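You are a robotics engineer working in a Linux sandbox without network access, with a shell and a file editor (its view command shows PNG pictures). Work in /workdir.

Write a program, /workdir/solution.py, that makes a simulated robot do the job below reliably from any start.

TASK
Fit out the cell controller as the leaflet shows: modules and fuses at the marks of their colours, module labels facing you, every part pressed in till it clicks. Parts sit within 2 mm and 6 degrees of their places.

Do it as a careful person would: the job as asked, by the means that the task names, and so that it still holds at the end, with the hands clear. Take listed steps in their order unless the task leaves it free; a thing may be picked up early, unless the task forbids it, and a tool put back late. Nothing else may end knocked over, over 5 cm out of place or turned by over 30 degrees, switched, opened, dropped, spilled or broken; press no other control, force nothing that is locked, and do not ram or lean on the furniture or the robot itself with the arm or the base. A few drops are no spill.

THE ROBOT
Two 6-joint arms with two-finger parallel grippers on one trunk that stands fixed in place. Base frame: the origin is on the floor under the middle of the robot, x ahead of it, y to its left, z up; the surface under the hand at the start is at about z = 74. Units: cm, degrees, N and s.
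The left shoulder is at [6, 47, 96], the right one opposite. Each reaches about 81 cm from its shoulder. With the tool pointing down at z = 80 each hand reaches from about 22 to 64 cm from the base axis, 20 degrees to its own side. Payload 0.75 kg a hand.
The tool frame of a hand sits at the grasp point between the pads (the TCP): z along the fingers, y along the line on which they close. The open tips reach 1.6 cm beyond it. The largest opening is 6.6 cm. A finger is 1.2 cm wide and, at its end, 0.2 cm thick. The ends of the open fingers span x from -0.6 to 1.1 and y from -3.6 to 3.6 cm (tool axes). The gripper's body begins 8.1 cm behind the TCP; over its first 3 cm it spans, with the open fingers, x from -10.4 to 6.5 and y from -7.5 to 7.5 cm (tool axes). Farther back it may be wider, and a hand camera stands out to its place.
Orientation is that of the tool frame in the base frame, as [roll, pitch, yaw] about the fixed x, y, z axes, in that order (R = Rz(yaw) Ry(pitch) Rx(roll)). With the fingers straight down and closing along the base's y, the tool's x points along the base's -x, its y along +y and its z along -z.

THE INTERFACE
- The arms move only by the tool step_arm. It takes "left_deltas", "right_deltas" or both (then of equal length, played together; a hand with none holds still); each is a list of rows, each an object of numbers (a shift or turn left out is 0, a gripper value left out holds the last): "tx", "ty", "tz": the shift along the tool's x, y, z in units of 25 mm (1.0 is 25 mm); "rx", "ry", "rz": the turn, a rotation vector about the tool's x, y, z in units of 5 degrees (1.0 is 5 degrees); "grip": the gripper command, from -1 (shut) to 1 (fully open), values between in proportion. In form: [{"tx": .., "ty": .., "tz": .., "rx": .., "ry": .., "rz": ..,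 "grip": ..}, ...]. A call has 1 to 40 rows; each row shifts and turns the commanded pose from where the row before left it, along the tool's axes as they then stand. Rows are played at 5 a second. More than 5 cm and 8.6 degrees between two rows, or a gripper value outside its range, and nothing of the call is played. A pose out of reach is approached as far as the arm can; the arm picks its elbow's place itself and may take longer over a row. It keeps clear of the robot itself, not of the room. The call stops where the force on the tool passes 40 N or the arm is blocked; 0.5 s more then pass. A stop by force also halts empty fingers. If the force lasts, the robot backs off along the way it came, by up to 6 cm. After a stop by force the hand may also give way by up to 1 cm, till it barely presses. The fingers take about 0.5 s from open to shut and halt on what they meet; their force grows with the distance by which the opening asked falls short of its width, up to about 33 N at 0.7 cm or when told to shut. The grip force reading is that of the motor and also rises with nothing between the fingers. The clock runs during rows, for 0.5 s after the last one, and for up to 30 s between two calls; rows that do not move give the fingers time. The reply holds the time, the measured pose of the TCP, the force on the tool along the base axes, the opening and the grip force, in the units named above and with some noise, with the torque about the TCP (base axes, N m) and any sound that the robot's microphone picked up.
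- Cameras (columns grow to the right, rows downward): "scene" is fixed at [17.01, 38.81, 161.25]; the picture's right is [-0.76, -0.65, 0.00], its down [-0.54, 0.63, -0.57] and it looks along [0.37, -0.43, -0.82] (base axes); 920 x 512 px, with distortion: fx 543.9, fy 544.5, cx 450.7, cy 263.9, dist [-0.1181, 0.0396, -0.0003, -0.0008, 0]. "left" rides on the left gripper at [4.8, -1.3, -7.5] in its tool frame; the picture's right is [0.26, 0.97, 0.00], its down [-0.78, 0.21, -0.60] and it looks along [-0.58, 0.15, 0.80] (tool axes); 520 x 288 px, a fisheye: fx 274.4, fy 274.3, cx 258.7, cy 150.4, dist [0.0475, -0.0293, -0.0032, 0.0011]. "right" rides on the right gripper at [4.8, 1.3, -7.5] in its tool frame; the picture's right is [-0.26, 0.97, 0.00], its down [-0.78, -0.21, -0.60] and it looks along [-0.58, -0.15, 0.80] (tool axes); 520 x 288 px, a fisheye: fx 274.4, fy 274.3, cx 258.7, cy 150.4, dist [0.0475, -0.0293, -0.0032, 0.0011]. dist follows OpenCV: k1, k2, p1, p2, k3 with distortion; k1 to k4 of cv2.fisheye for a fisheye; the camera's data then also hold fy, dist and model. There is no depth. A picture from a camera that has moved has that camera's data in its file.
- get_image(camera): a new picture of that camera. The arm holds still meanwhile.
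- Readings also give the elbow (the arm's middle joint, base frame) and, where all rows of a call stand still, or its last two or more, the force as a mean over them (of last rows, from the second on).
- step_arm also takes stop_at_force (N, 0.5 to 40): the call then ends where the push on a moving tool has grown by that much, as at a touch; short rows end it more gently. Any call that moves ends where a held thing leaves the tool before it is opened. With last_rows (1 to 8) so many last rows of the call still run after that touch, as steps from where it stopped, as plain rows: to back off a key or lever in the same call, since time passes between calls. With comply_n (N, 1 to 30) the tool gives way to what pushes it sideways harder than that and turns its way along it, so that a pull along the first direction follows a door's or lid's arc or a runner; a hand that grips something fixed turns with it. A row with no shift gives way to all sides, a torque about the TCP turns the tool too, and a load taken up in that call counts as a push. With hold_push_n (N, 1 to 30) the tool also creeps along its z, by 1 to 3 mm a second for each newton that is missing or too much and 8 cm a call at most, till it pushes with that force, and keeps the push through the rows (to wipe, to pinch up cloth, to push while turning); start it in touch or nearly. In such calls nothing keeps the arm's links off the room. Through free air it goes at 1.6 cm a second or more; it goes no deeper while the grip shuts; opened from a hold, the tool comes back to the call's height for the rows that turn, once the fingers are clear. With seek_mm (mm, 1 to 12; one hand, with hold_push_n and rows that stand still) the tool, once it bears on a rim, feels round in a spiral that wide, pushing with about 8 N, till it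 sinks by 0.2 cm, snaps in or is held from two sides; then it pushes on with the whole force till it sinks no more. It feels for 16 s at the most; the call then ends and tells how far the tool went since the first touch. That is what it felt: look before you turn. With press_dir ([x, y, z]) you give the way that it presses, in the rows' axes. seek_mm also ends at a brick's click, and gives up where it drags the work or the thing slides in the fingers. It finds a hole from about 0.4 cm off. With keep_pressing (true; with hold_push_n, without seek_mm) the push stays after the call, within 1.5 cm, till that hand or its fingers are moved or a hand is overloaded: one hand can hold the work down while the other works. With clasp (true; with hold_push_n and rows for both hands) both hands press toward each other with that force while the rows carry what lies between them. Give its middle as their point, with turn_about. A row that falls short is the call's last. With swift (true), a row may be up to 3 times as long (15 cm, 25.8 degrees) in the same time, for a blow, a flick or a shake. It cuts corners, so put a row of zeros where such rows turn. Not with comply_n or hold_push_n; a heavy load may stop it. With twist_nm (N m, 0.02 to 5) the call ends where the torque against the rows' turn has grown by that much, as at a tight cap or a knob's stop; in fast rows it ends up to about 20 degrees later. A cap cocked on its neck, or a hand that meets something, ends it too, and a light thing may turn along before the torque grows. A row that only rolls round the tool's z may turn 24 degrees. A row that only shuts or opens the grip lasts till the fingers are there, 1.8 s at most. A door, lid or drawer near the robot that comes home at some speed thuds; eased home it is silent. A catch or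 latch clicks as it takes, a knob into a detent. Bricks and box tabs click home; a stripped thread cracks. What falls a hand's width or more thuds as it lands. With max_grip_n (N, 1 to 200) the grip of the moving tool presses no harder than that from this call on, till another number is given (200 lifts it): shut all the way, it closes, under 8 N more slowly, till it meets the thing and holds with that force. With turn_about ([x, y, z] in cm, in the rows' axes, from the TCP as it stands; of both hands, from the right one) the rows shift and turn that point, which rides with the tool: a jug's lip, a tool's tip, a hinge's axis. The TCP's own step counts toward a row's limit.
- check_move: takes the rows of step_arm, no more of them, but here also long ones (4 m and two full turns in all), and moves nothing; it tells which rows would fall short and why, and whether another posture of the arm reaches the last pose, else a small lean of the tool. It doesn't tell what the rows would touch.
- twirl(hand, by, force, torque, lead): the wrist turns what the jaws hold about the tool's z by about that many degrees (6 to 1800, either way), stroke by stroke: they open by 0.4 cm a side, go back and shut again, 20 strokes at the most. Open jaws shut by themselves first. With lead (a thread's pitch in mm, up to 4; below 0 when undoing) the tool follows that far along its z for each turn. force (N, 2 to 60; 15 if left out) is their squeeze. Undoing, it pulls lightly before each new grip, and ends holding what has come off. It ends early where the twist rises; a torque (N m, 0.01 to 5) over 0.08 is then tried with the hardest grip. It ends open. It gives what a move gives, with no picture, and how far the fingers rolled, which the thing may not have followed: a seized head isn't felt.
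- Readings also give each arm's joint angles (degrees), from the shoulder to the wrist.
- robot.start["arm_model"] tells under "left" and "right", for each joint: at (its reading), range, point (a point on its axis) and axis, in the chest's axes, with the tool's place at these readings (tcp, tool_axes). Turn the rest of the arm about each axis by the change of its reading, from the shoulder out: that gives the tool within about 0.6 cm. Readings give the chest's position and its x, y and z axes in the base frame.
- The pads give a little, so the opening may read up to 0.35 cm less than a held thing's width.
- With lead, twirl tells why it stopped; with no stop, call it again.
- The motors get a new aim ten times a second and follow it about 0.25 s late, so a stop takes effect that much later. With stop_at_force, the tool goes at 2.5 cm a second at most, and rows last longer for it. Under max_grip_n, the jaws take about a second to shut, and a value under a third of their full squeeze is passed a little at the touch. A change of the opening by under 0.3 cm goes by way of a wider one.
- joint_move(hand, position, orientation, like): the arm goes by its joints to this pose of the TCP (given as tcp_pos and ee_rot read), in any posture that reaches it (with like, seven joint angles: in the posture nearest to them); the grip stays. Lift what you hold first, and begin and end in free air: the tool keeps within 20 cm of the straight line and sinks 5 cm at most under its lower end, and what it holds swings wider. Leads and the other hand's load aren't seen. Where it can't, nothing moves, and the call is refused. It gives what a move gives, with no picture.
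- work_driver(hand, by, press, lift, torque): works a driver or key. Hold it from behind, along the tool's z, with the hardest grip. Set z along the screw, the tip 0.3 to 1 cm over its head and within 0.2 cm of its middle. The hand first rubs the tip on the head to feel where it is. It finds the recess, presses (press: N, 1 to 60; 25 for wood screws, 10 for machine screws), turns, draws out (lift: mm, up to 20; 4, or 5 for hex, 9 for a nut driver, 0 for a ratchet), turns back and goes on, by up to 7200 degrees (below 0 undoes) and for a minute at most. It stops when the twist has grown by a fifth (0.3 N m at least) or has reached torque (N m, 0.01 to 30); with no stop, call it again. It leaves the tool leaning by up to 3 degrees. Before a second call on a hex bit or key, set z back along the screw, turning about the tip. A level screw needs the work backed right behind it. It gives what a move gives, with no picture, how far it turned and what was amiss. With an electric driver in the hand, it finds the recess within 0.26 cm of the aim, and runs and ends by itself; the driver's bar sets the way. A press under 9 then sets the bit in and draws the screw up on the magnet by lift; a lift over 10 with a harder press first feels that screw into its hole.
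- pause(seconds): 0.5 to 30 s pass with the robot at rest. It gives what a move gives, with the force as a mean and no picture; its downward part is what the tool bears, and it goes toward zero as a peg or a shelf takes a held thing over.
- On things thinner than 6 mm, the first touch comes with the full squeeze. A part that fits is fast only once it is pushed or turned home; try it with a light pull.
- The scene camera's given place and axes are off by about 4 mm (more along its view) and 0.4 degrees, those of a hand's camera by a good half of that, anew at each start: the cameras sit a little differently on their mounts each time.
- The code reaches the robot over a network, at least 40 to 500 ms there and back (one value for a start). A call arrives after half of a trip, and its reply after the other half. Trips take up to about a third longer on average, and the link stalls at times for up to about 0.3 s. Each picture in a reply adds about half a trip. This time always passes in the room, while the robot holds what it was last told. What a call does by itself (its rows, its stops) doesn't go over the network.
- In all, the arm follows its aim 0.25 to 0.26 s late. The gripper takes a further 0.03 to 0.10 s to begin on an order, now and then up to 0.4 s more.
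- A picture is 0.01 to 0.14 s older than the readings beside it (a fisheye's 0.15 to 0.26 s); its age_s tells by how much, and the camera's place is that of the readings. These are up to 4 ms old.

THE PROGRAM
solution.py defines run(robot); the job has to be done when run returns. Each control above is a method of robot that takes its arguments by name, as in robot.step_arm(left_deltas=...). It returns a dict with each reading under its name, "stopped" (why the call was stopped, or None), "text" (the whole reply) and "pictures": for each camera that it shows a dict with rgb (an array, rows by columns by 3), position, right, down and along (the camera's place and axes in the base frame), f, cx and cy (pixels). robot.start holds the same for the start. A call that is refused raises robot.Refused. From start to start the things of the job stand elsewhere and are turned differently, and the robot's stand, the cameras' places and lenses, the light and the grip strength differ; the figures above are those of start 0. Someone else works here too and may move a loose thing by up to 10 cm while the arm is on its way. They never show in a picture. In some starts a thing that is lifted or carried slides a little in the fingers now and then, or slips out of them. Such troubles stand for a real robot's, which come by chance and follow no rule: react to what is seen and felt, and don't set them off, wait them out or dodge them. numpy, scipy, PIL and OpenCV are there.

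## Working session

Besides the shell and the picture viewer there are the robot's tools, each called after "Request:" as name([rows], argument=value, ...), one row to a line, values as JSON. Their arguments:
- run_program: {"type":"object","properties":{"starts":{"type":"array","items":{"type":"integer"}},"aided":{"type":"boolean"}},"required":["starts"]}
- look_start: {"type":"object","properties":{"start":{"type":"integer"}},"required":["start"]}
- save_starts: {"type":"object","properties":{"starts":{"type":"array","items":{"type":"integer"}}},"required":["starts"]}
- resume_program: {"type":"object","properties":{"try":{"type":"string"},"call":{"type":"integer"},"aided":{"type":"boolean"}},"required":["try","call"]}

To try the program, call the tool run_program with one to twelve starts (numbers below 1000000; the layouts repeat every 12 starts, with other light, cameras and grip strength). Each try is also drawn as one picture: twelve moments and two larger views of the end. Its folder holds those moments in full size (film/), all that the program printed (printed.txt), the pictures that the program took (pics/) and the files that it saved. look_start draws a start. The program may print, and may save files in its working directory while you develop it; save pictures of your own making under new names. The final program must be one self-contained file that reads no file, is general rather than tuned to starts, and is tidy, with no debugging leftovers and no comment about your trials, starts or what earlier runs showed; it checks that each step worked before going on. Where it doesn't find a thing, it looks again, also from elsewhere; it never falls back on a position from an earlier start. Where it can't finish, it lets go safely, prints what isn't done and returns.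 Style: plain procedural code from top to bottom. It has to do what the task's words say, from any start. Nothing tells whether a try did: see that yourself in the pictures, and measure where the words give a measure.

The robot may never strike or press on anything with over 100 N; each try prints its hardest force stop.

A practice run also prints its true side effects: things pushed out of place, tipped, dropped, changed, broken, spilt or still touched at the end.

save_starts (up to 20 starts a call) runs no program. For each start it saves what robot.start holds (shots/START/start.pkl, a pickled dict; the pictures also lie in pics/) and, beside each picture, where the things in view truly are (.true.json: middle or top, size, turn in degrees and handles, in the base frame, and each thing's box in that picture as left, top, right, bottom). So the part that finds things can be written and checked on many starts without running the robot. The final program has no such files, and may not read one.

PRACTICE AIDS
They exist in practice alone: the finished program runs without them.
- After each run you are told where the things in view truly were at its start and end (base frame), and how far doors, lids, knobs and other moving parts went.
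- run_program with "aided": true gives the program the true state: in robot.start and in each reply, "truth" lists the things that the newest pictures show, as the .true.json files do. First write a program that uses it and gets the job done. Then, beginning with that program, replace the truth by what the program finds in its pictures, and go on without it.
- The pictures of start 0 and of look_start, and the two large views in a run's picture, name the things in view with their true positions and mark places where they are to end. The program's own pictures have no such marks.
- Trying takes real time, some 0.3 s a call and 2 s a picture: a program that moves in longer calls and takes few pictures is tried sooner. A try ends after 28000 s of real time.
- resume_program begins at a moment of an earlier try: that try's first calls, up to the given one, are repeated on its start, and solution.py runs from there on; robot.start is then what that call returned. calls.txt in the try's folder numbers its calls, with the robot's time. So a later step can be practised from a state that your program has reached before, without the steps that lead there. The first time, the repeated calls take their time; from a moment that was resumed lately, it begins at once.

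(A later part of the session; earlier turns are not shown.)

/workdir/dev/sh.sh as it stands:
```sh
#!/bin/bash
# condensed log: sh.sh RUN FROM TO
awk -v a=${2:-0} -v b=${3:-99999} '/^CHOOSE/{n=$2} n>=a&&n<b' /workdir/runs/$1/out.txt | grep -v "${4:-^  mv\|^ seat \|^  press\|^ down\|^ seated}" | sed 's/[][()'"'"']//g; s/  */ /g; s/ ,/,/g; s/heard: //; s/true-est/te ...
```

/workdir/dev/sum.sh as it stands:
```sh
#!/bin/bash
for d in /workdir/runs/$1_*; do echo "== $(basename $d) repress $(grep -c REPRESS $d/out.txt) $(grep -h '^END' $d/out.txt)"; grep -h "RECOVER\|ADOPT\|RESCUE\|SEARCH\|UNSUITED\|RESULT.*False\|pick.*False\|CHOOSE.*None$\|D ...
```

Request:
run_program(starts=[48,49,50,51,52,53,54,55,56,57,58,59], aided=true)

```text
start 48: the program ran to its end; ended at 2049 s after 955 calls; force stops 0; side effects: none; picture: runs/026_start48/film.png
truly, at the start (base frame, cm): power module middle [43.0, 12.4, 77.0], turned -119.0 degrees; terminal plug middle [41.1, -21.5, 75.3], turned -103.0 degrees; network module middle [42.2, 18.8, 77.0], turned -74.0 degrees; input module middle [42.5, 25.5, 77.0], turned -64.0 degrees; terminal plug middle [42.3, -26.0, 75.3], turned -67.0 degrees; drive module middle [52.2, 10.9, 77.0], turned -57.0 degrees; terminal plug middle [46.7, -31.1, 75.3], turned -103.0 degrees; safety module middle [57.9, 18.6, 77.0], turned -106.0 degrees; terminal plug middle [40.4, -36.9, 75.3], turned -53.0 degrees; fibre transceiver middle [66.2, 22.0, 77.0], turned -89.0 degrees; fibre transceiver middle [66.3, 18.0, 77.0], turned -89.0 degrees; relay middle [44.9, -12.9, 76.0], turned -91.0 degrees; relay middle [56.3, -25.5, 76.0], turned -62.0 degrees; relay middle [59.4, -35.6, 76.0], turned -95.0 degrees;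 plug-in fuse middle [68.8, -22.4, 75.3], turned -101.0 degrees; plug-in fuse middle [53.8, -36.4, 75.3], turned -104.0 degrees
truly, at the end (base frame, cm): power module middle [58.9, 3.2, 78.4], turned -89.0 degrees; terminal plug middle [59.3, 3.2, 81.9], turned -90.0 degrees; network module middle [58.9, -1.4, 78.4], turned -90.0 degrees; input module middle [58.9, -6.0, 78.4], turned -90.0 degrees; terminal plug middle [59.3, -10.6, 81.9], turned -90.0 degrees; drive module middle [58.9, -10.6, 78.4], turned -90.0 degrees; terminal plug middle [59.3, -6.0, 81.9], turned -90.0 degrees; safety module middle [58.9, -15.2, 78.4], turned -90.0 degrees; terminal plug middle [59.3, -15.2, 81.9], turned 90.0 degrees; fibre transceiver middle [60.6, -1.4, 80.9], turned -90.0 degrees; fibre transceiver middle [58.0, -1.4, 80.9], turned -90.0 degrees; relay middle [51.1, -1.4, 77.6], turned -90.0 degrees; relay middle [51.1, -6.0, 77.6], turned -90.0 degrees; relay middle [51.1, 3.3, 77.6], turned -89.0 degrees; plug-in fuse middle [51.1, -11.2, 76.8], turned -90.0 degrees; plug-in fuse middle [51.1, -15.4, 76.9], turned -90.0 degrees
network module: test drop
plug of the power module: test drop
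plug of the power module: test drop
relay 3: test drop
blue fuse: test drop

start 49: the program ran to its end; ended at 2073 s after 867 calls; force stops 0; side effects: none; picture: runs/026_start49/film.png
truly, at the start (base frame, cm): power module middle [37.5, 5.6, 77.0], turned -103.0 degrees; terminal plug middle [44.5, -19.7, 75.3], turned -77.0 degrees; network module middle [43.7, 18.5, 77.0], turned -118.0 degrees; input module middle [50.8, 26.0, 77.0], turned -108.0 degrees; terminal plug middle [59.2, -21.6, 75.3], turned -103.0 degrees; drive module middle [48.7, 10.3, 77.0], turned -74.0 degrees; terminal plug middle [42.2, -33.4, 75.3], turned -84.0 degrees; safety module middle [59.5, 20.5, 77.0], turned -84.0 degrees; terminal plug middle [53.2, -43.2, 75.3], turned -81.0 degrees; fibre transceiver middle [67.5, 20.2, 77.0], turned -74.0 degrees; fibre transceiver middle [68.6, 16.3, 77.0], turned -74.0 degrees; relay middle [44.7, -14.4, 76.0], turned -58.0 degrees; relay middle [58.9, -28.7, 76.0], turned -95.0 degrees; relay middle [43.8, -29.2, 76.0], turned -101.0 degrees; plug-in fuse middle [64.9, -25.9, 75.3], turned -93.0 degrees; plug-in fuse middle [59.6, -34.0, 75.3], turned -105.0 degrees
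truly, at the end (base frame, cm): power module middle [58.9, 3.2, 78.4], turned -89.0 degrees; terminal plug middle [59.3, -10.6, 81.9], turned -90.0 degrees; network module middle [58.9, -1.4, 78.4], turned -90.0 degrees; input module middle [58.9, -6.0, 78.4], turned -90.0 degrees; drive module middle [58.9, -10.6, 78.4], turned -90.0 degrees; terminal plug middle [59.3, -6.0, 81.9], turned -90.0 degrees; safety module middle [58.9, -15.2, 78.4], turned -90.0 degrees; terminal plug middle [59.3, 3.2, 81.9], turned -89.0 degrees; fibre transceiver middle [60.6, -1.4, 80.9], turned -90.0 degrees; fibre transceiver middle [58.0, -1.4, 80.9], turned -90.0 degrees; relay middle [51.2, -6.0, 77.6], turned -90.0 degrees; relay middle [51.1, -1.4, 77.6], turned -90.0 degrees; relay middle [51.1, 3.2, 77.6], turned -90.0 degrees; plug-in fuse middle [51.1, -11.2, 76.9], turned -90.0 degrees; plug-in fuse middle [51.1, -15.4, 76.8], turned -90.0 degrees; nest block middle [49.0, 47.0, 74.6], turned -96.0 degrees
power module: test drop
input module: test drop
drive module: test drop
safety module: test drop
rear transceiver: test drop

start 50: the program ran to its end; ended at 2598 s after 1013 calls; force stops 0; side effects: none; picture: runs/026_start50/film.png
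truly, at the start (base frame, cm): power module middle [44.3, 2.0, 77.0], turned -78.0 degrees; terminal plug middle [55.8, -24.3, 75.3], turned -87.0 degrees; network module middle [50.1, 19.7, 77.0], turned -85.0 degrees; input module middle [52.4, 25.6, 77.0], turned -103.0 degrees; terminal plug middle [40.4, -29.9, 75.3], turned -92.0 degrees; drive module middle [49.6, 10.0, 77.0], turned -113.0 degrees; terminal plug middle [54.8, -39.3, 75.3], turned -75.0 degrees; safety module middle [60.8, 12.5, 77.0], turned -83.0 degrees; terminal plug middle [40.7, -37.0, 75.3], turned -61.0 degrees; fibre transceiver middle [69.7, 21.1, 77.0], turned -86.0 degrees; fibre transceiver middle [70.0, 17.1, 77.0], turned -86.0 degrees; relay middle [45.3, -10.5, 76.0], turned -112.0 degrees; relay middle [44.9, -19.6, 76.0], turned -110.0 degrees; relay middle [61.0, -39.6, 76.0], turned -69.0 degrees; plug-in fuse middle [49.5, -27.8, 75.3], turned -105.0 degrees; plug-in fuse middle [63.4, -23.0, 75.3], turned -99.0 degrees
truly, at the end (base frame, cm): power module middle [58.9, 3.2, 78.4], turned -90.0 degrees; terminal plug middle [59.3, -10.6, 81.9], turned -90.0 degrees; network module middle [58.9, -1.4, 78.4], turned -90.0 degrees; input module middle [58.9, -6.0, 78.4], turned -89.0 degrees; terminal plug middle [59.3, -6.0, 81.9], turned -89.0 degrees; drive module middle [58.9, -10.6, 78.4], turned -90.0 degrees; terminal plug middle [59.3, 3.2, 81.9], turned -90.0 degrees; safety module middle [58.9, -15.2, 78.4], turned -89.0 degrees; terminal plug middle [59.3, -15.2, 81.9], turned -89.0 degrees; fibre transceiver middle [58.0, -1.4, 80.9], turned 90.0 degrees; fibre transceiver middle [60.6, -1.4, 80.9], turned -90.0 degrees; relay middle [51.1, -1.4, 77.6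], turned -90.0 degrees; relay middle [51.1, 3.2, 77.6], turned -90.0 degrees; relay middle [69.5, -50.0, 76.0], turned 133.0 degrees; plug-in fuse middle [51.1, -11.2, 76.9], turned 90.0 degrees; plug-in fuse middle [51.1, -15.4, 76.9], turned -90.0 degrees
network module: test drop
network module: the right arm was stopped: stopped in row 1 (right hand): the held thing left the tool; the commanded pose is now the measured one
network module: test drop
rear transceiver: test drop
relay 3: test drop
red fuse: test drop
not fitted: relay 3

start 51: the program ran to its end; ended at 1405 s after 706 calls; force stops 0; side effects: none; picture: runs/026_start51/film.png
truly, at the start (base frame, cm): power module middle [43.0, 8.5, 77.0], turned -122.0 degrees; terminal plug middle [40.5, -22.1, 75.3], turned -52.0 degrees; network module middle [43.0, 18.5, 77.0], turned -107.0 degrees; input module middle [60.5, 28.1, 77.0], turned -88.0 degrees; terminal plug middle [40.0, -15.5, 75.3], turned -126.0 degrees; drive module middle [53.4, 10.4, 77.0], turned -126.0 degrees; terminal plug middle [39.2, -31.5, 75.3], turned -76.0 degrees; safety module middle [64.5, 10.9, 77.0], turned -81.0 degrees; terminal plug middle [52.4, -38.2, 75.3], turned -72.0 degrees; fibre transceiver middle [72.2, 22.0, 77.0], turned -98.0 degrees; fibre transceiver middle [71.6, 18.0, 77.0], turned -98.0 degrees; relay middle [65.5, -12.7, 76.0], turned -84.0 degrees; relay middle [54.4, -27.4, 76.0], turned -76.0 degrees; relay middle [56.6, -33.0, 76.0], turned -83.0 degrees; plug-in fuse middle [59.7, -22.1, 75.3], turned -71.0 degrees; plug-in fuse middle [52.4, -21.7, 75.3], turned -91.0 degrees
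truly, at the end (base frame, cm): power module middle [58.9, 3.2, 78.4], turned -90.0 degrees; terminal plug middle [59.3, -15.2, 81.9], turned -90.0 degrees; network module middle [58.9, -1.4, 78.4], turned -90.0 degrees; input module middle [58.9, -6.0, 78.4], turned -90.0 degrees; terminal plug middle [59.3, 3.2, 81.9], turned -90.0 degrees; drive module middle [58.9, -10.6, 78.4], turned -90.0 degrees; terminal plug middle [59.3, -6.0, 81.9], turned -90.0 degrees; safety module middle [58.9, -15.2, 78.4], turned -90.0 degrees; terminal plug middle [59.3, -10.6, 81.9], turned -90.0 degrees; fibre transceiver middle [60.6, -1.4, 80.9], turned -90.0 degrees; fibre transceiver middle [58.0, -1.4, 80.9], turned -90.0 degrees; relay middle [51.2, 3.2, 77.6], turned -90.0 degrees; relay middle [51.1, -6.0, 77.6], turned -89.0 degrees; relay middle [51.1, -1.4, 77.6], turned -90.0 degrees; plug-in fuse middle [51.1, -15.4, 77.0], turned -91.0 degrees; nest block middle [49.0, 47.0, 74.6], turned -96.0 degrees

start 52: the program ran to its end; ended at 3642 s after 1389 calls; force stops 0; side effects: none; picture: runs/026_start52/film.png
truly, at the start (base frame, cm): power module middle [42.1, 14.3, 77.0], turned -82.0 degrees; terminal plug middle [42.6, -21.2, 75.3], turned -81.0 degrees; network module middle [49.1, 23.7, 77.0], turned -74.0 degrees; input module middle [38.9, 24.3, 77.0], turned -60.0 degrees; terminal plug middle [46.9, -26.8, 75.3], turned -73.0 degrees; drive module middle [50.7, 14.0, 77.0], turned -79.0 degrees; terminal plug middle [45.3, -32.5, 75.3], turned -110.0 degrees; safety module middle [63.1, 14.4, 77.0], turned -90.0 degrees; terminal plug middle [44.4, -40.2, 75.3], turned -117.0 degrees; fibre transceiver middle [65.9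, 23.6, 77.0], turned -90.0 degrees; fibre transceiver middle [65.9, 19.6, 77.0], turned -90.0 degrees; relay middle [54.6, -22.2, 76.0], turned -57.0 degrees; relay middle [57.3, -28.9, 76.0], turned -87.0 degrees; relay middle [54.5, -37.3, 76.0], turned -114.0 degrees; plug-in fuse middle [63.5, -21.7, 75.3], turned -117.0 degrees; plug-in fuse middle [52.0, -28.7, 75.3], turned -113.0 degrees
truly, at the end (base frame, cm): power module middle [58.9, 3.2, 78.4], turned -89.0 degrees; terminal plug middle [36.3, -5.9, 75.3], turned 179.0 degrees; network module middle [58.9, -1.4, 78.4], turned -90.0 degrees; input module middle [58.9, -6.0, 78.4], turned -90.0 degrees; terminal plug middle [59.3, -10.6, 81.9], turned -90.0 degrees; drive module middle [58.9, -10.6, 78.4], turned -90.0 degrees; terminal plug middle [59.3, -6.0, 81.9], turned -90.0 degrees; safety module middle [58.9, -15.2, 78.4], turned -90.0 degrees; terminal plug middle [59.3, 3.2, 81.9], turned -89.0 degrees; fibre transceiver middle [60.6, -1.4, 80.9], turned -89.0 degrees; fibre transceiver middle [58.0, -1.4, 80.9], turned -90.0 degrees; relay middle [51.1, -6.0, 77.6], turned -90.0 degrees; relay middle [51.1, -1.4, 77.6], turned -90.0 degrees; relay middle [51.1, 3.2, 77.6], turned -90.0 degrees; plug-in fuse middle [51.2, -11.2, 76.9], turned 90.0 degrees; plug-in fuse middle [51.0, -15.4, 77.0], turned -91.0 degrees
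power module: test drop
input module: test drop
front transceiver: test drop
front transceiver: test drop
plug of the drive module: test drop
not fitted: plug of the safety module

start 53: the program ran to its end; ended at 1746 s after 842 calls; force stops 0; side effects: none; picture: runs/026_start53/film.png
truly, at the start (base frame, cm): power module middle [48.3, 12.5, 77.0], turned -106.0 degrees; terminal plug middle [49.3, -24.0, 75.3], turned -96.0 degrees; network module middle [39.6, 10.4, 77.0], turned -87.0 degrees; input module middle [48.7, 28.6, 77.0], turned -72.0 degrees; terminal plug middle [35.3, -26.2, 75.3], turned -110.0 degrees; drive module middle [55.9, 11.5, 77.0], turned -91.0 degrees; terminal plug middle [51.3, -29.6, 75.3], turned -58.0 degrees; safety module middle [58.3, 24.1, 77.0], turned -64.0 degrees; terminal plug middle [59.9, -37.0, 75.3], turned -67.0 degrees; fibre transceiver middle [66.6, 18.4, 77.0], turned -64.0 degrees; fibre transceiver middle [68.3, 14.8, 77.0], turned -64.0 degrees; relay middle [54.8, -22.8, 76.0], turned -122.0 degrees; relay middle [43.9, -18.3, 76.0], turned -99.0 degrees; relay middle [54.5, -38.5, 76.0], turned -103.0 degrees; plug-in fuse middle [57.3, -29.4, 75.3], turned -82.0 degrees; plug-in fuse middle [64.4, -29.1, 75.3], turned -79.0 degrees
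truly, at the end (base frame, cm): power module middle [58.9, 3.2, 78.4], turned -89.0 degrees; terminal plug middle [59.3, -6.0, 81.9], turned -90.0 degrees; network module middle [58.9, -1.4, 78.4], turned -90.0 degrees; input module middle [58.9, -6.0, 78.4], turned -90.0 degrees; terminal plug middle [59.3, -15.2, 81.9], turned 90.0 degrees; drive module middle [58.9, -10.6, 78.4], turned -90.0 degrees; terminal plug middle [59.3, -10.6, 81.9], turned 90.0 degrees; safety module middle [58.9, -15.2, 78.4], turned -90.0 degrees; terminal plug middle [59.3, 3.2, 81.9], turned -89.0 degrees; fibre transceiver middle [60.6, -1.4, 80.9], turned -90.0 degrees; fibre transceiver middle [58.0, -1.4, 80.9], turned -90.0 degrees; relay middle [51.1, -1.4, 77.6], turned -89.0 degrees; relay middle [51.2, -6.0, 77.6], turned -89.0 degrees; relay middle [51.1, 3.2, 77.5], turned -89.0 degrees; plug-in fuse middle [51.1, -11.2, 76.8], turned -90.0 degrees; plug-in fuse middle [51.2, -15.4, 76.9], turned -90.0 degrees
network module: test drop
front transceiver: test drop
plug of the drive module: test drop
plug of the drive module: test drop
plug of the drive module: test drop

start 54: the program ran to its end; ended at 1866 s after 812 calls; force stops 0; side effects: none; picture: runs/026_start54/film.png
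truly, at the start (base frame, cm): power module middle [36.6, 6.2, 77.0], turned -80.0 degrees; terminal plug middle [41.3, -14.4, 75.3], turned -85.0 degrees; network module middle [53.8, 22.0, 77.0], turned -112.0 degrees; input module middle [41.2, 18.7, 77.0], turned -54.0 degrees; terminal plug middle [42.6, -27.5, 75.3], turned -97.0 degrees; drive module middle [47.3, 11.7, 77.0], turned -106.0 degrees; terminal plug middle [58.3, -29.0, 75.3], turned -78.0 degrees; safety module middle [58.3, 11.6, 77.0], turned -82.0 degrees; terminal plug middle [57.3, -38.3, 75.3], turned -104.0 degrees; fibre transceiver middle [68.3, 22.9, 77.0], turned -75.0 degrees; fibre transceiver middle [69.4, 19.0, 77.0], turned -75.0 degrees; relay middle [66.4, -17.8, 76.0], turned -73.0 degrees; relay middle [55.3, -21.3, 76.0], turned -66.0 degrees; relay middle [63.1, -38.9, 76.0], turned -72.0 degrees; plug-in fuse middle [61.0, -23.3, 75.3], turned -112.0 degrees; plug-in fuse middle [65.1, -33.5, 75.3], turned -99.0 degrees
truly, at the end (base frame, cm): power module middle [58.9, 3.2, 78.4], turned -90.0 degrees; terminal plug middle [59.3, -6.0, 81.9], turned -90.0 degrees; network module middle [58.9, -1.4, 78.4], turned -90.0 degrees; input module middle [58.9, -6.0, 78.4], turned -90.0 degrees; terminal plug middle [59.3, -10.6, 81.9], turned -90.0 degrees; drive module middle [58.9, -10.6, 78.4], turned -90.0 degrees; terminal plug middle [59.3, -15.2, 81.9], turned -90.0 degrees; safety module middle [58.9, -15.2, 78.4], turned -90.0 degrees; terminal plug middle [59.3, 3.2, 81.9], turned -90.0 degrees; fibre transceiver middle [60.6, -1.4, 80.9], turned -90.0 degrees; fibre transceiver middle [58.0, -1.4, 80.9], turned -90.0 degrees; relay middle [51.1, -6.0, 77.6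], turned -89.0 degrees; relay middle [51.1, 3.2, 77.6], turned -90.0 degrees; relay middle [51.1, -1.4, 77.6], turned -90.0 degrees; plug-in fuse middle [51.1, -11.2, 76.9], turned -90.0 degrees; plug-in fuse middle [51.1, -15.4, 76.9], turned -90.0 degrees
power module: test drop
safety module: test drop
relay 2: test drop
relay 3: test drop
relay 3: test drop

start 55: the program ran to its end; ended at 1702 s after 774 calls; force stops 0; side effects: none; picture: runs/026_start55/film.png
truly, at the start (base frame, cm): power module middle [43.2, 1.5, 77.0], turned -77.0 degrees; terminal plug middle [48.8, -21.3, 75.3], turned -84.0 degrees; network module middle [52.1, 21.0, 77.0], turned -111.0 degrees; input module middle [37.4, 15.4, 77.0], turned -76.0 degrees; terminal plug middle [49.1, -25.9, 75.3], turned -99.0 degrees; drive module middle [53.8, 13.7, 77.0], turned -109.0 degrees; terminal plug middle [42.6, -33.9, 75.3], turned -58.0 degrees; safety module middle [59.9, 24.0, 77.0], turned -110.0 degrees; terminal plug middle [45.5, -43.3, 75.3], turned -103.0 degrees; fibre transceiver middle [66.1, 17.3, 77.0], turned -86.0 degrees; fibre transceiver middle [66.5, 13.4, 77.0], turned -86.0 degrees; relay middle [43.6, -25.3, 76.0], turned -111.0 degrees; relay middle [55.9, -21.3, 76.0], turned -107.0 degrees; relay middle [58.9, -29.2, 76.0], turned -74.0 degrees; plug-in fuse middle [52.9, -30.6, 75.3], turned -70.0 degrees; plug-in fuse middle [71.2, -33.0, 75.3], turned -101.0 degrees
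truly, at the end (base frame, cm): power module middle [58.9, 3.2, 78.4], turned -90.0 degrees; terminal plug middle [59.3, -15.2, 81.9], turned 90.0 degrees; network module middle [58.9, -1.4, 78.4], turned -89.0 degrees; input module middle [58.9, -6.0, 78.4], turned -90.0 degrees; terminal plug middle [59.3, -6.0, 81.9], turned -90.0 degrees; drive module middle [58.9, -10.6, 78.4], turned -90.0 degrees; terminal plug middle [59.3, 3.2, 81.9], turned -90.0 degrees; safety module middle [58.9, -15.2, 78.4], turned -90.0 degrees; terminal plug middle [59.3, -10.6, 81.9], turned -89.0 degrees; fibre transceiver middle [60.6, -1.4, 80.9], turned -90.0 degrees; fibre transceiver middle [58.0, -1.4, 80.9], turned -90.0 degrees; relay middle [51.1, 3.2, 77.6], turned -89.0 degrees; relay middle [51.1, -1.4, 77.6], turned -90.0 degrees; relay middle [51.1, -6.0, 77.6], turned -91.0 degrees; plug-in fuse middle [51.1, -11.2, 76.8], turned -90.0 degrees; plug-in fuse middle [51.1, -15.4, 76.9], turned -91.0 degrees
power module: test drop
safety module: test drop
plug of the power module: test drop
plug of the power module: test drop
plug of the safety module: test drop

start 56: the program ran to its end; ended at 1639 s after 772 calls; force stops 0; side effects: none; picture: runs/026_start56/film.png
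truly, at the start (base frame, cm): power module middle [40.6, 13.7, 77.0], turned -103.0 degrees; terminal plug middle [40.2, -12.7, 75.3], turned -92.0 degrees; network module middle [48.9, 18.0, 77.0], turned -99.0 degrees; input module middle [46.1, 26.8, 77.0], turned -72.0 degrees; terminal plug middle [39.7, -21.9, 75.3], turned -115.0 degrees; drive module middle [50.7, 12.0, 77.0], turned -81.0 degrees; terminal plug middle [40.4, -34.2, 75.3], turned -62.0 degrees; safety module middle [59.4, 21.7, 77.0], turned -91.0 degrees; terminal plug middle [51.1, -43.8, 75.3], turned -66.0 degrees; fibre transceiver middle [66.2, 20.2, 77.0], turned -88.0 degrees; fibre transceiver middle [66.3, 16.2, 77.0], turned -88.0 degrees; relay middle [55.8, -22.9, 76.0], turned -109.0 degrees; relay middle [62.6, -21.3, 76.0], turned -61.0 degrees; relay middle [68.5, -30.6, 76.0], turned -92.0 degrees; plug-in fuse middle [61.0, -26.4, 75.3], turned -119.0 degrees; plug-in fuse middle [54.2, -33.9, 75.3], turned -72.0 degrees
truly, at the end (base frame, cm): power module middle [58.9, 3.2, 78.4], turned -90.0 degrees; terminal plug middle [59.3, -6.0, 81.9], turned -90.0 degrees; network module middle [58.9, -1.4, 78.4], turned -90.0 degrees; input module middle [58.9, -6.0, 78.4], turned -90.0 degrees; terminal plug middle [59.3, -10.6, 81.9], turned -90.0 degrees; drive module middle [58.9, -10.6, 78.4], turned -90.0 degrees; terminal plug middle [59.3, -15.2, 81.9], turned -90.0 degrees; safety module middle [58.9, -15.2, 78.4], turned -90.0 degrees; terminal plug middle [59.3, 3.2, 81.9], turned -90.0 degrees; fibre transceiver middle [60.6, -1.4, 80.9], turned -90.0 degrees; fibre transceiver middle [58.0, -1.4, 80.9], turned -90.0 degrees; relay middle [51.1, -6.0,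 77.6], turned -89.0 degrees; relay middle [51.1, -1.4, 77.6], turned -90.0 degrees; relay middle [51.1, 3.2, 77.6], turned -91.0 degrees; plug-in fuse middle [51.1, -11.2, 76.9], turned -90.0 degrees; plug-in fuse middle [51.1, -15.4, 76.9], turned -89.0 degrees
power module: test drop
power module: test drop
relay 1: test drop

start 57: the program ran to its end; ended at 1732 s after 781 calls; force stops 0; side effects: none; picture: runs/026_start57/film.png
truly, at the start (base frame, cm): power module middle [38.2, 6.4, 77.0], turned -98.0 degrees; terminal plug middle [48.9, -25.5, 75.3], turned -94.0 degrees; network module middle [41.4, 21.1, 77.0], turned -58.0 degrees; input module middle [39.7, 12.8, 77.0], turned -91.0 degrees; terminal plug middle [38.1, -21.1, 75.3], turned -111.0 degrees; drive module middle [54.0, 11.5, 77.0], turned -121.0 degrees; terminal plug middle [39.8, -32.9, 75.3], turned -112.0 degrees; safety module middle [57.8, 23.2, 77.0], turned -91.0 degrees; terminal plug middle [43.7, -40.9, 75.3], turned -60.0 degrees; fibre transceiver middle [65.8, 23.6, 77.0], turned -88.0 degrees; fibre transceiver middle [66.0, 19.6, 77.0], turned -88.0 degrees; relay middle [43.9, -23.2, 76.0], turned -103.0 degrees; relay middle [54.3, -24.5, 76.0], turned -69.0 degrees; relay middle [54.9, -31.8, 76.0], turned -96.0 degrees; plug-in fuse middle [63.5, -22.6, 75.3], turned -81.0 degrees; plug-in fuse middle [60.2, -31.9, 75.3], turned -107.0 degrees
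truly, at the end (base frame, cm): power module middle [58.9, 3.2, 78.4], turned -90.0 degrees; terminal plug middle [59.3, -10.6, 81.9], turned -89.0 degrees; network module middle [58.9, -1.4, 78.4], turned -90.0 degrees; input module middle [58.9, -6.0, 78.4], turned -90.0 degrees; terminal plug middle [59.3, 3.2, 81.9], turned -90.0 degrees; drive module middle [58.9, -10.6, 78.4], turned -90.0 degrees; terminal plug middle [59.3, -15.2, 81.9], turned 90.0 degrees; safety module middle [58.9, -15.2, 78.4], turned -90.0 degrees; terminal plug middle [59.3, -6.0, 81.9], turned -90.0 degrees; fibre transceiver middle [60.6, -1.4, 80.9], turned -90.0 degrees; fibre transceiver middle [58.0, -1.4, 80.9], turned -90.0 degrees; relay middle [51.1, -1.4, 77.6], turned -90.0 degrees; relay middle [51.1, 3.2, 77.6], turned -90.0 degrees; relay middle [51.1, -6.0, 77.6], turned -90.0 degrees; plug-in fuse middle [51.1, -11.2, 76.9], turned -90.0 degrees; plug-in fuse middle [51.2, -15.4, 76.9], turned -90.0 degrees
network module: test drop
plug of the input module: test drop
relay 3: test drop
relay 3: test drop

start 58: the program ran to its end; ended at 2285 s after 997 calls; force stops 0; side effects: none; picture: runs/026_start58/film.png
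truly, at the start (base frame, cm): power module middle [39.6, 5.4, 77.0], turned -65.0 degrees; terminal plug middle [55.1, -29.4, 75.3], turned -76.0 degrees; network module middle [47.8, 20.5, 77.0], turned -77.0 degrees; input module middle [40.1, 20.6, 77.0], turned -93.0 degrees; terminal plug middle [41.5, -23.7, 75.3], turned -71.0 degrees; drive module middle [47.4, 10.5, 77.0], turned -79.0 degrees; terminal plug middle [39.3, -32.5, 75.3], turned -91.0 degrees; safety module middle [61.7, 13.6, 77.0], turned -123.0 degrees; terminal plug middle [44.9, -37.0, 75.3], turned -77.0 degrees; fibre transceiver middle [68.8, 24.5, 77.0], turned -91.0 degrees; fibre transceiver middle [68.7, 20.5, 77.0], turned -91.0 degrees; relay middle [45.0, -17.4, 76.0], turned -124.0 degrees; relay middle [58.8, -23.8, 76.0], turned -102.0 degrees; relay middle [58.8, -35.0, 76.0], turned -110.0 degrees; plug-in fuse middle [66.4, -16.9, 75.3], turned -92.0 degrees; plug-in fuse middle [64.9, -26.8, 75.3], turned -122.0 degrees
truly, at the end (base frame, cm): power module middle [58.9, 3.2, 78.4], turned -90.0 degrees; terminal plug middle [59.3, 3.2, 81.9], turned -90.0 degrees; network module middle [58.9, -1.4, 78.4], turned -90.0 degrees; input module middle [58.9, -6.0, 78.4], turned -90.0 degrees; terminal plug middle [59.3, -10.6, 81.9], turned 89.0 degrees; drive module middle [58.9, -10.6, 78.4], turned -91.0 degrees; terminal plug middle [59.3, -6.0, 81.9], turned -90.0 degrees; safety module middle [58.9, -15.2, 78.4], turned -90.0 degrees; terminal plug middle [59.3, -15.2, 81.9], turned -90.0 degrees; fibre transceiver middle [60.6, -1.4, 80.9], turned -90.0 degrees; fibre transceiver middle [58.0, -1.4, 80.9], turned -91.0 degrees; nest block middle [49.0, 38.5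, 74.6], turned -92.0 degrees; index table base middle [55.5, 65.5, 80.5], turned -90.0 degrees; tray divider middle [27.5, -75.0, 77.7], turned -90.0 degrees; test piece middle [63.0, 33.9, 75.1], turned -94.0 degrees; lock pin middle [70.0, 38.5, 77.0], turned -90.0 degrees
drive module: test drop
plug of the power module: test drop
plug of the power module: test drop
blue fuse: test drop

start 59: the program ran to its end; ended at 3072 s after 996 calls; force stops 0; side effects: none; picture: runs/026_start59/film.png
truly, at the start (base frame, cm): power module middle [41.6, 12.0, 77.0], turned -113.0 degrees; terminal plug middle [48.6, -22.3, 75.3], turned -79.0 degrees; network module middle [49.0, 21.9, 77.0], turned -82.0 degrees; input module middle [58.6, 25.1, 77.0], turned -72.0 degrees; terminal plug middle [57.7, -32.1, 75.3], turned -76.0 degrees; terminal plug middle [38.3, -23.3, 75.3], turned -70.0 degrees; safety module middle [58.9, 19.1, 77.0], turned -103.0 degrees; terminal plug middle [49.8, -36.3, 75.3], turned -67.0 degrees; fibre transceiver middle [69.9, 23.6, 77.0], turned -116.0 degrees; fibre transceiver middle [68.1, 20.0, 77.0], turned -116.0 degrees; relay middle [65.4, -17.4, 76.0], turned -58.0 degrees; relay middle [57.4, -23.0, 76.0], turned -104.0 degrees; relay middle [56.8, -38.1, 76.0], turned -111.0 degrees; plug-in fuse middle [52.6, -26.4, 75.3], turned -111.0 degrees; plug-in fuse middle [66.2, -22.4, 75.3], turned -102.0 degrees; index table base middle [55.5, 65.5, 80.5], turned -90.0 degrees
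truly, at the end (base frame, cm): power module middle [58.9, 3.2, 78.4], turned -90.0 degrees; terminal plug middle [59.3, -10.6, 81.9], turned -90.0 degrees; network module middle [66.5, -1.8, 75.7], turned 0.0 degrees; input module middle [58.9, -6.0, 78.4], turned -90.0 degrees; terminal plug middle [59.3, 3.2, 81.9], turned -90.0 degrees; drive module middle [58.9, -10.6, 78.4], turned -90.0 degrees; terminal plug middle [59.3, -6.0, 81.9], turned -90.0 degrees; safety module middle [58.9, -15.2, 78.4], turned -90.0 degrees; terminal plug middle [59.3, -15.2, 81.9], turned -90.0 degrees; fibre transceiver middle [69.9, 23.6, 77.0], turned -116.0 degrees; fibre transceiver middle [68.1, 20.0, 77.0], turned -116.0 degrees; relay middle [51.2, 3.2, 77.6], turned -90.0 degrees; relay middle [51.1, -1.4, 77.6], turned -90.0 degrees; relay middle [51.1, -6.0, 77.6], turned -90.0 degrees; plug-in fuse middle [51.1, -11.2, 76.9], turned -90.0 degrees; plug-in fuse middle [51.2, -15.4, 76.9], turned -90.0 degrees
power module: test drop
network module: test drop
input module: test drop
input module: test drop
input module: test drop
not fitted: network module
not fitted: rear transceiver
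not fitted: front transceiver
```

```bash
cd /workdir; for s in 48 49 50 51 52 53 54 55 56 57 58 59; do echo "== $s $(grep -h ^END runs/026_start$s/out.txt | cut -c1-60)"; grep -h "DROP\|ADOPT\|RESCUE\|SEARCH\|UNSUITED\|RESULT.*False\|CHOOSE.*None$\|examine.*False" runs/026_start$s/out.txt | sed 's/[][()'"'"']//g; s/  */ /g; s/ ,/,/g' | awk '{if($1=="DROP")printf "D%s %s|",$2,$3; else if($1=="SEARCH") printf "S%s %s|",$2,$5; else if($1=="CHOOSE") printf "C%s %s|",$2,($NF=="None"?"None":"RESCUE"); else if($1=="examine") printf "x|"; else printf "%s|",$1}'; echo; done; dev/sh.sh 026_start51 640 2000 "^  mv\|^ seat " | tail -22
```

```text
== 48 END 955 2048.7 [] 0
D129 network|x|S144 False|D432 plug|S447 False|C447 RESCUE|D467 plug|x|S485 False|x|S623 False|D710 relay|x|S747 False|x|S778 False|D832 blue|x|S847 False|RESULT|x|S875 False|RESULT|x|S903 False|RESULT|x|S932 False|
== 49 END 867 2072.6 [] 0
D96 power|S111 False|D213 input|x|S230 False|D274 drive|x|S289 False|RESULT|x|S384 False|D445 safety|x|S461 False|D509 fibre|S518 False|C568 RESCUE|
== 50 END 1013 2598.0 ['relay 3'] 0
D119 network|x|S135 False|x|S159 False|D166 network|x|S182 False|D329 fibre|x|S345 False|UNSUITED|RESULT|x|S613 False|D673 relay|x|S766 True|C766 None|x|S854 True|C854 None|x|S944 True|C944 None|C944 None|C944 None|C944 None|C944 None|C944 None|C944 None|C944 None|C944 None|C944 None|C944 None|C944 None|C944 None|D951 red|x|S966 False|C1012 None|C1012 None|C1012 None|C1012 None|C1012 None|C1012 None|C1012 None|C1012 None|C1012 None|C1012 None|C1012 None|C1012 None|C1012 None|C1012 None|C1012 None|C1012 None|
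== 51 END 706 1405.0 [] 0

== 52 END 1389 3642.3 ['plug of the safety module'] 0
D94 power|S109 False|C109 RESCUE|S130 False|C130 RESCUE|S149 False|C149 RESCUE|x|S181 False|D287 input|x|S304 False|D496 fibre|S512 False|C512 RESCUE|x|S544 False|D551 fibre|x|S568 False|D690 plug|S706 False|C706 RESCUE|C750 RESCUE|C764 RESCUE|x|x|x|x|S816 False|C816 RESCUE|C829 RESCUE|x|S843 False|C843 RESCUE|C856 RESCUE|x|x|S884 False|C884 RESCUE|C899 RESCUE|C913 RESCUE|C926 RESCUE|x|S940 False|C940 RESCUE|C953 RESCUE|C966 RESCUE|C980 RESCUE|C993 RESCUE|x|S1007 False|C1007 RESCUE|RESULT|x|S1129 False|C1178 RESCUE|C1192 RESCUE|x|S1221 False|C1221 RESCUE|C1237 RESCUE|C1250 RESCUE|x|S1264 False|C1264 RESCUE|C1277 RESCUE|x|S1291 False|C1291 RESCUE|C1304 RESCUE|x|S1319 False|C1319 RESCUE|x|S1347 False|C1347 RESCUE|C1360 RESCUE|C1373 RESCUE|C1386 RESCUE|
== 53 END 842 1745.6 [] 0
D117 network|x|S134 False|D388 fibre|S398 False|D533 plug|S548 False|D571 plug|x|S587 False|D594 plug|x|S610 False|x|S707 False|
== 54 END 812 1866.1 [] 0
D90 relay|D221 safety|x|S238 False|D572 relay|x|S588 False|C615 None|x|S657 False|D664 relay|x|S679 False|x|S706 False|D713 relay|x|S729 False|
== 55 END 774 1701.6 [] 0
D92 power|x|S109 False|D304 safety|S320 False|ADOPT|D425 plug|S440 False|D450 plug|x|S465 False|D588 plug|x|S603 False|x|S630 False|
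== 56 END 772 1639.0 [] 0
D91 power|x|S106 False|D134 power|S149 False|ADOPT|D613 relay|x|S628 False|
== 57 END 781 1731.6 [] 0
D115 network|x|S133 False|D452 plug|x|S467 False|C526 RESCUE|C540 RESCUE|D650 relay|x|S665 False|D672 relay|x|S687 False|
== 58 END 997 2285.3 [] 0
D223 drive|x|S241 False|D415 plug|x|S433 False|D441 plug|x|S459 False|x|S678 False|x|S757 False|D874 blue|x|S890 False|
== 59 END 996 3072.2 ['network module', 'rear transceiver', 'front
D104 relay|x|S122 False|D166 network|S183 False|C183 None|S195 False|C195 None|S207 False|C207 None|S219 False|C219 None|S231 False|C231 None|S243 False|C243 None|S255 False|C255 None|S267 False|C267 None|S279 False|C279 None|S291 False|C291 None|S303 False|C303 None|S315 False|C315 None|S327 False|C327 None|S339 False|C339 None|S351 False|D373 input|x|S388 False|C388 RESCUE|D397 input|S412 False|D422 input|x|S437 False|UNSUITED|RESULT|x|S471 False|C815 None|S827 False|C827 None|S839 False|C839 None|S851 False|C851 None|S863 False|C863 None|S875 False|C875 None|S887 False|C887 None|S899 False|C899 None|S911 False|C911 None|S923 False|C923 None|S935 False|C935 None|S947 False|C947 None|S959 False|C959 None|S971 False|C971 None|S983 False|C983 None|S995 False|C995 None|
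 hold 652 1.0 -0.25 -0.27 1.15 0.01 0.11 -0.13 te -3.95 0.08 -2.59 tilt 12/11
 hold 655 0.9 -0.11 -0.2 0.63 -0.04 0.09 -0.25 te -3.51 0.77 -2.81 tilt 11/11
 # 662 snap
 press 663 -0.09 0.18 1.78 -0.02 0.02 0.23 q1 45.8
 seated -0.09 0.18 1.78 -0.02 0.02 0.23
RESULT red fuse True snap 2
CHOOSE 666 1331.0 17:48 blue fuse 0.0 blue, right, True, 10, 1.43, 1., 1., 0., 0., 1.95, 52.9, -21.89, 74.11, 51.51, -15.4, 75.7, 0.1
 spot 668 True 52.65 -21.73 74.12 0.8 0.0
 pick 672 True 1.42 -0.06 -0. 1.8 
 hold 674 0.6 -2.69 0.34 -0.3 -0.14 6.27 1.16 te -1.33 0.24 0.32 tilt 12/9
 hold 677 0.87 -0.32 0. -0.09 -0.01 1.26 0.1 te -1.91 -0.67 0.61 tilt 16/10
 # 686 snap
 press 686 -2.47 0.66 0.5 0.1 0.39 -0.45 q1 43.3
 seated -2.47 0.66 0.5 0.1 0.39 -0.45
RESULT blue fuse True snap 2
 # 696 snap
 press 696 None q1 40.5
REPRESS 697 safety module snap 1
 # 704 snap
 press 704 None q1 52.4
REPRESS 705 input module snap 0
END 706 1405.0 0
```

```bash
cd /workdir; dev/sh.sh 026_start52 83 200 "^  mv\|^ seat \|^  press\|^ seated" | cut -c1-160 | head -40;  dev/sh.sh 026_start52 680 860 "^  mv\|^ seat \|^  press\|^ seated" | cut -c1-160
```

```text
CHOOSE 83 182.5 17:22 power module 0.2 power, left, True, 45, 2.98, 1., 1., 0., 0., 4.8, 41.9, 14.36, 74.25, 58.69, 3.43, 75.61, 1.7
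 spot 86 True 41.78 14.33 74.24 7.7 0.1
 pick 93 True 2.94 0.06 -0. 4.64
DROP 94 power 56.2 4.63 82.01
RECOVER 95
 examine 109 True 9 guess 60.41 0.92 77.99 29.5 0.94 60.46, 0.89, 77.89, -0.01, 1., 0., 40.3, 0.81, np.True_, te 1.4 -1.88 -1.87 tilt 90/90
SEARCH 109 power 21 False 57.45, 0.82, 77.88, -0.01, 1., 0., 0.81
CHOOSE 109 237.3 17:26 power module 0.8 power, left, False, 53, 5.57, 0.51, 0.51, 0., 0.07, 1.96, 57.45, 0.82, 77.88, RESCUE, 44.7
 spot 111 True 57.43 0.83 78.03 92.1 0.1
 pick 118 False 6.61 False
 examine 130 True 11 guess 60.49 0.91 77.84 35.7 0.87 60.48, 0.93, 77.89, -0., 1., 0., 40.8, 0.79, np.True_, te 2.21 -2.26 -1.92 tilt 90/90
SEARCH 130 power 22 False 57.47, 0.86, 77.89, -0., 1., 0., 0.79
CHOOSE 130 286.5 17:31 power module 0.8 power, left, False, 47, 5.57, 0.51, 0.51, 0., 0.63, 1.73, 57.47, 0.86, 77.89, RESCUE, 46.5
 spot 132 True 57.47 0.87 78. 92.0 0.1
 pick 137 False 6.6 False
 examine 149 True 10 guess 60.63 0.92 77.82 34.3 0.84 60.59, 0.93, 77.89, -0.01, 1., -0., 37.1, 0.79, np.True_, te 2.09 -2.3 -1.95 tilt 90/90
SEARCH 149 power 23 False 57.58, 0.84, 77.9, -0.01, 1., -0., 0.79
CHOOSE 149 335.5 17:33 power module 0.8 power, left, False, 54, 5.57, 0.51, 0.51, 0., 0.99, 1.55, 57.58, 0.84, 77.9, RESCUE, 47.0
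 spot 151 True 57.58 0.84 77.9 91.2 0.1
 pick 157 True 5.75 0. 0.91 1.64
 hold 159 0.52 1.42 0.48 1.1 -0.81 0.86 -6.44 te 0.69 2.1 2.48 tilt 173/179
 down 164 34.35 9.13 80.28
ASIDE 164
CHOOSE 164 378.2 17:34 power module 0.3 power, right, False, 45, 2.98, 1., 1., 0., 0., 4.8, 34.35, 9.13, 80.28, 34.21, -17.83, 77.05, 13.0
 spot 167 False 34.35 9.13 80.28 0.0 0.1
 pick 167 False 6.01 False
 examine 181 True 9 guess 34. 9.55 77.41 27.5 0.77 34.04, 9.52, 77.27, 0., -0., -1., 29.4, 0.67, np.False_, te 3.57 -1.17 -2.7 tilt 180/180
SEARCH 181 power 21 False 34.04, 9.52, 80.28, 0., -0., -1., 0.67
CHOOSE 181 438.6 17:35 power module 0.2 power, right, False, 45, 2.98, 1., 1., 0., 0., 4.8, 34.04, 9.52, 80.28, 34.21, -17.83, 77.05, 12.7
 spot 184 True 34.04 9.52 80.28 75.8 0.1
 pick 190 True 2.94 -0.2 0. 4.77
 hold 192 0.8 0.1 0.84 3.74 -3.11 -0.44 -0.25 te -0.3 -0.77 -2.29 tilt 89/92
 down 197 34.48 -17.59 77.05
CHOOSE 197 483.5 17:35 power module 0.2 power, left, True, 40, 2.98, 1., 1., 0., 0., 4.8, 34.48, -17.59, 77.05, 58.69, 3.43, 75.61, 2.6
 spot 200 True 34.32 -17.35 76.9 90.3 0.1
 pick 203 True 2.92 0.09 -0. 4.78
 hold 205 0.81 1.17 2.2 0.13 1.76 -2.89 0.78 te 3.52 -2.83 -2.38 tilt 10/8
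 hold 208 0.78 -0.35 0.59 -0.41 0.77 0.34 -0.21 te 3.24 -3.18 -2.03 tilt 9/7
 # 217 snap
RESULT power module True snap 0
CHOOSE 683 1554.9 17:52 plug of the drive module 0.1 plug, right, True, 20, 1.74, 1., 1., 0., 0., 1.95, 42.39, -21.04, 74.28, 59.12, -10.37, 80.88, 0.7
 spot 685 True 42.45 -21.07 74.3 9.3 0.1
 pick 689 True 1.68 0.06 -0. 1.98
DROP 690 plug 52.68 -14.13 83.54
RECOVER 691
 examine 706 True 8 guess 54.03 -8.5 75.79 22.9 0.88 54., -8.54, 75.92, 0.01, -0.02, -1., 22.7, 0.91, np.True_, te 2.03 -2.57 -2.22 tilt 180/179
SEARCH 706 plug 19 False 46.76, -26.63, 74.35, 0., 0., 1., 0.98, 53.98, -8.53, 77.16, 0.01, -0.02, -1., 0.91
CHOOSE 706 1604.1 17:53 plug of the drive module 1.9 plug, right, False, 16, 3.74, 1., 1., 0., -0.05, 0.79, 53.98, -8.53, 77.16, RESCUE, 44.9
 spot 708 True 53.97 -8.5 77.2 -12.3 0.0
 pick 713 True 3.73 -0. -0.14 0.83
 hold 715 0.78 0.31 0.17 1.64 1.38 1.49 -2.44 te 2.19 -0.61 -0.09 tilt 178/178
 down 720 34.35 9.18 76.74
ASIDE 720
CHOOSE 720 1640.5 17:54 plug of the drive module 15.8 plug, right, True, 20, 1.74, 1., 1., 0., 0., 1.95, 46.76, -26.63, 74.35, 59.12, -10.37, 80.88, 1.3
 spot 722 True 46.85 -26.61 74.37 17.3 0.1
 pick 728 True 1.71 0.08 0. 1.88
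 hold 730 0.91 0.42 -0.59 -0.62 -0.98 -0.53 -0.28 te 1.01 -2.55 -3.32 tilt 9/8
 hold 733 0.86 0.05 -0.1 -0.05 -0.31 -0.18 0.04 te 1.57 -2.14 -3.72 tilt 11/10
 # 737 pop
 # 738 snap
RESULT plug of the drive module True pop, snap 1
 # 749 snap
REPRESS 750 drive module snap 0
CHOOSE 750 1709.9 17:55 plug of the safety module 15.8 plug, left, False, 5, 1.74, 1., 1., -0.72, 0., 1.78, 34.35, 9.18, 76.74, RESCUE, 40.0
 spot 753 True 34.62 9.17 76.79 -11.5 0.0
 pick 757 True 1.7 -0.88 -0. 1.69
 hold 759 0.51 -0.04 -1.51 -0.02 0.17 0.13 0.13 te -0.14 -0.23 -2.38 tilt 179/180
 down 764 34.29 8.93 76.74
ASIDE 764
CHOOSE 764 1754.3 17:56 plug of the safety module 15.7 plug, left, False, 1, 1.74, 1., 1., -1.1, 0., 1.53, 34.29, 8.93, 76.74, RESCUE, 40.1
 spot 766 False 34.29 8.93 76.74 0.0 0.0
 pick 766 False 4.79 False
 examine 778 False 7 guess 34.12 8.89 75.01 12.8 0.82 False
 examine 792 False 6 guess 34.18 9.09 75.02 9.5 1.0 False
 examine 804 False 6 guess 33.95 9.09 75.39 6.2 1.0 False
 examine 816 True 6 guess 34.09 9.11 75.71 8.8 0.98 34.13, 9.1, 75.5, -0., 0., -1., 9.0, 0.64, np.False_, te 1.67 -1.96 -2.01 tilt 180/180
SEARCH 816 plug 54 False 34.13, 9.1, 76.74, -0., 0., -1., 0.64
CHOOSE 816 1901.4 18:00 plug of the safety module 14.7 plug, left, False, 3, 1.74, 1., 1., 0.45, 0., 1.7, 34.13, 9.1, 76.74, RESCUE, 40.0
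 spot 818 True 34.28 9.11 76.78 -43.8 0.0
 pick 822 True 1.69 0.46 0. 1.74
 hold 824 0.51 -0.17 0.01 -0.18 0.61 0.3 0.48 te 0.72 -0. -1.84 tilt 179/179
 down 829 34.13 8.88 76.74
ASIDE 829
CHOOSE 829 1945.4 18:01 plug of the safety module 14.0 plug, left, False, 8, 1.74, 1., 1., 0.03, 0., 1.6, 34.13, 8.88, 76.74, RESCUE, 40.0
 spot 831 False 34.13 8.88 76.74 0.0 0.0
 pick 831 False 4.8 False
 examine 843 True 6 guess 33.93 8.96 75.21 10.8 0.96 33.9, 9.09, 75.5, -0., 0., -1., 9.9, 0.68, np.False_, te 2.97 -1.86 -2.01 tilt 180/180
SEARCH 843 plug 13 False 33.9, 9.09, 76.74, -0., 0., -1., 0.68
CHOOSE 843 1991.9 18:02 plug of the safety module 14.1 plug, left, False, 4, 1.74, 1., 1., -1.03, 0., 1.59, 33.9, 9.09, 76.74, RESCUE, 40.1
 spot 845 True 34.18 8.91 76.82 112.4 0.0
 pick 849 True 1.65 -1.16 -0. 1.43
 hold 851 0.53 -0.74 -0.36 0.7 -0.71 0.77 0.52 te -0.08 -1.46 -2.95 tilt 179/179
 down 856 34.26 9.03 76.74
ASIDE 856
CHOOSE 856 2033.6 18:02 plug of the safety module 16.0 plug, left, False, 9, 1.74, 1., 1., -0.64, 0., 1.62, 34.26, 9.03, 76.74, RESCUE, 40.1
 spot 858 False 34.26 9.03 76.74 0.0 0.0
 pick 858 False 4.8 False
 examine 870 False 5 guess 34.29 8.89 74.98 12.7 0.8 False
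 examine 884 True 6 guess 34.09 8.99 75. 8.7 0.61 34.19, 9.05, 75.5, -0., 0., -1., 10.2, 0.61, np.False_, te 2.13 -1.53 -2.01 tilt 180/180
SEARCH 884 plug 26 False 34.19, 9.05, 76.74, -0., 0., -1., 0.61
```

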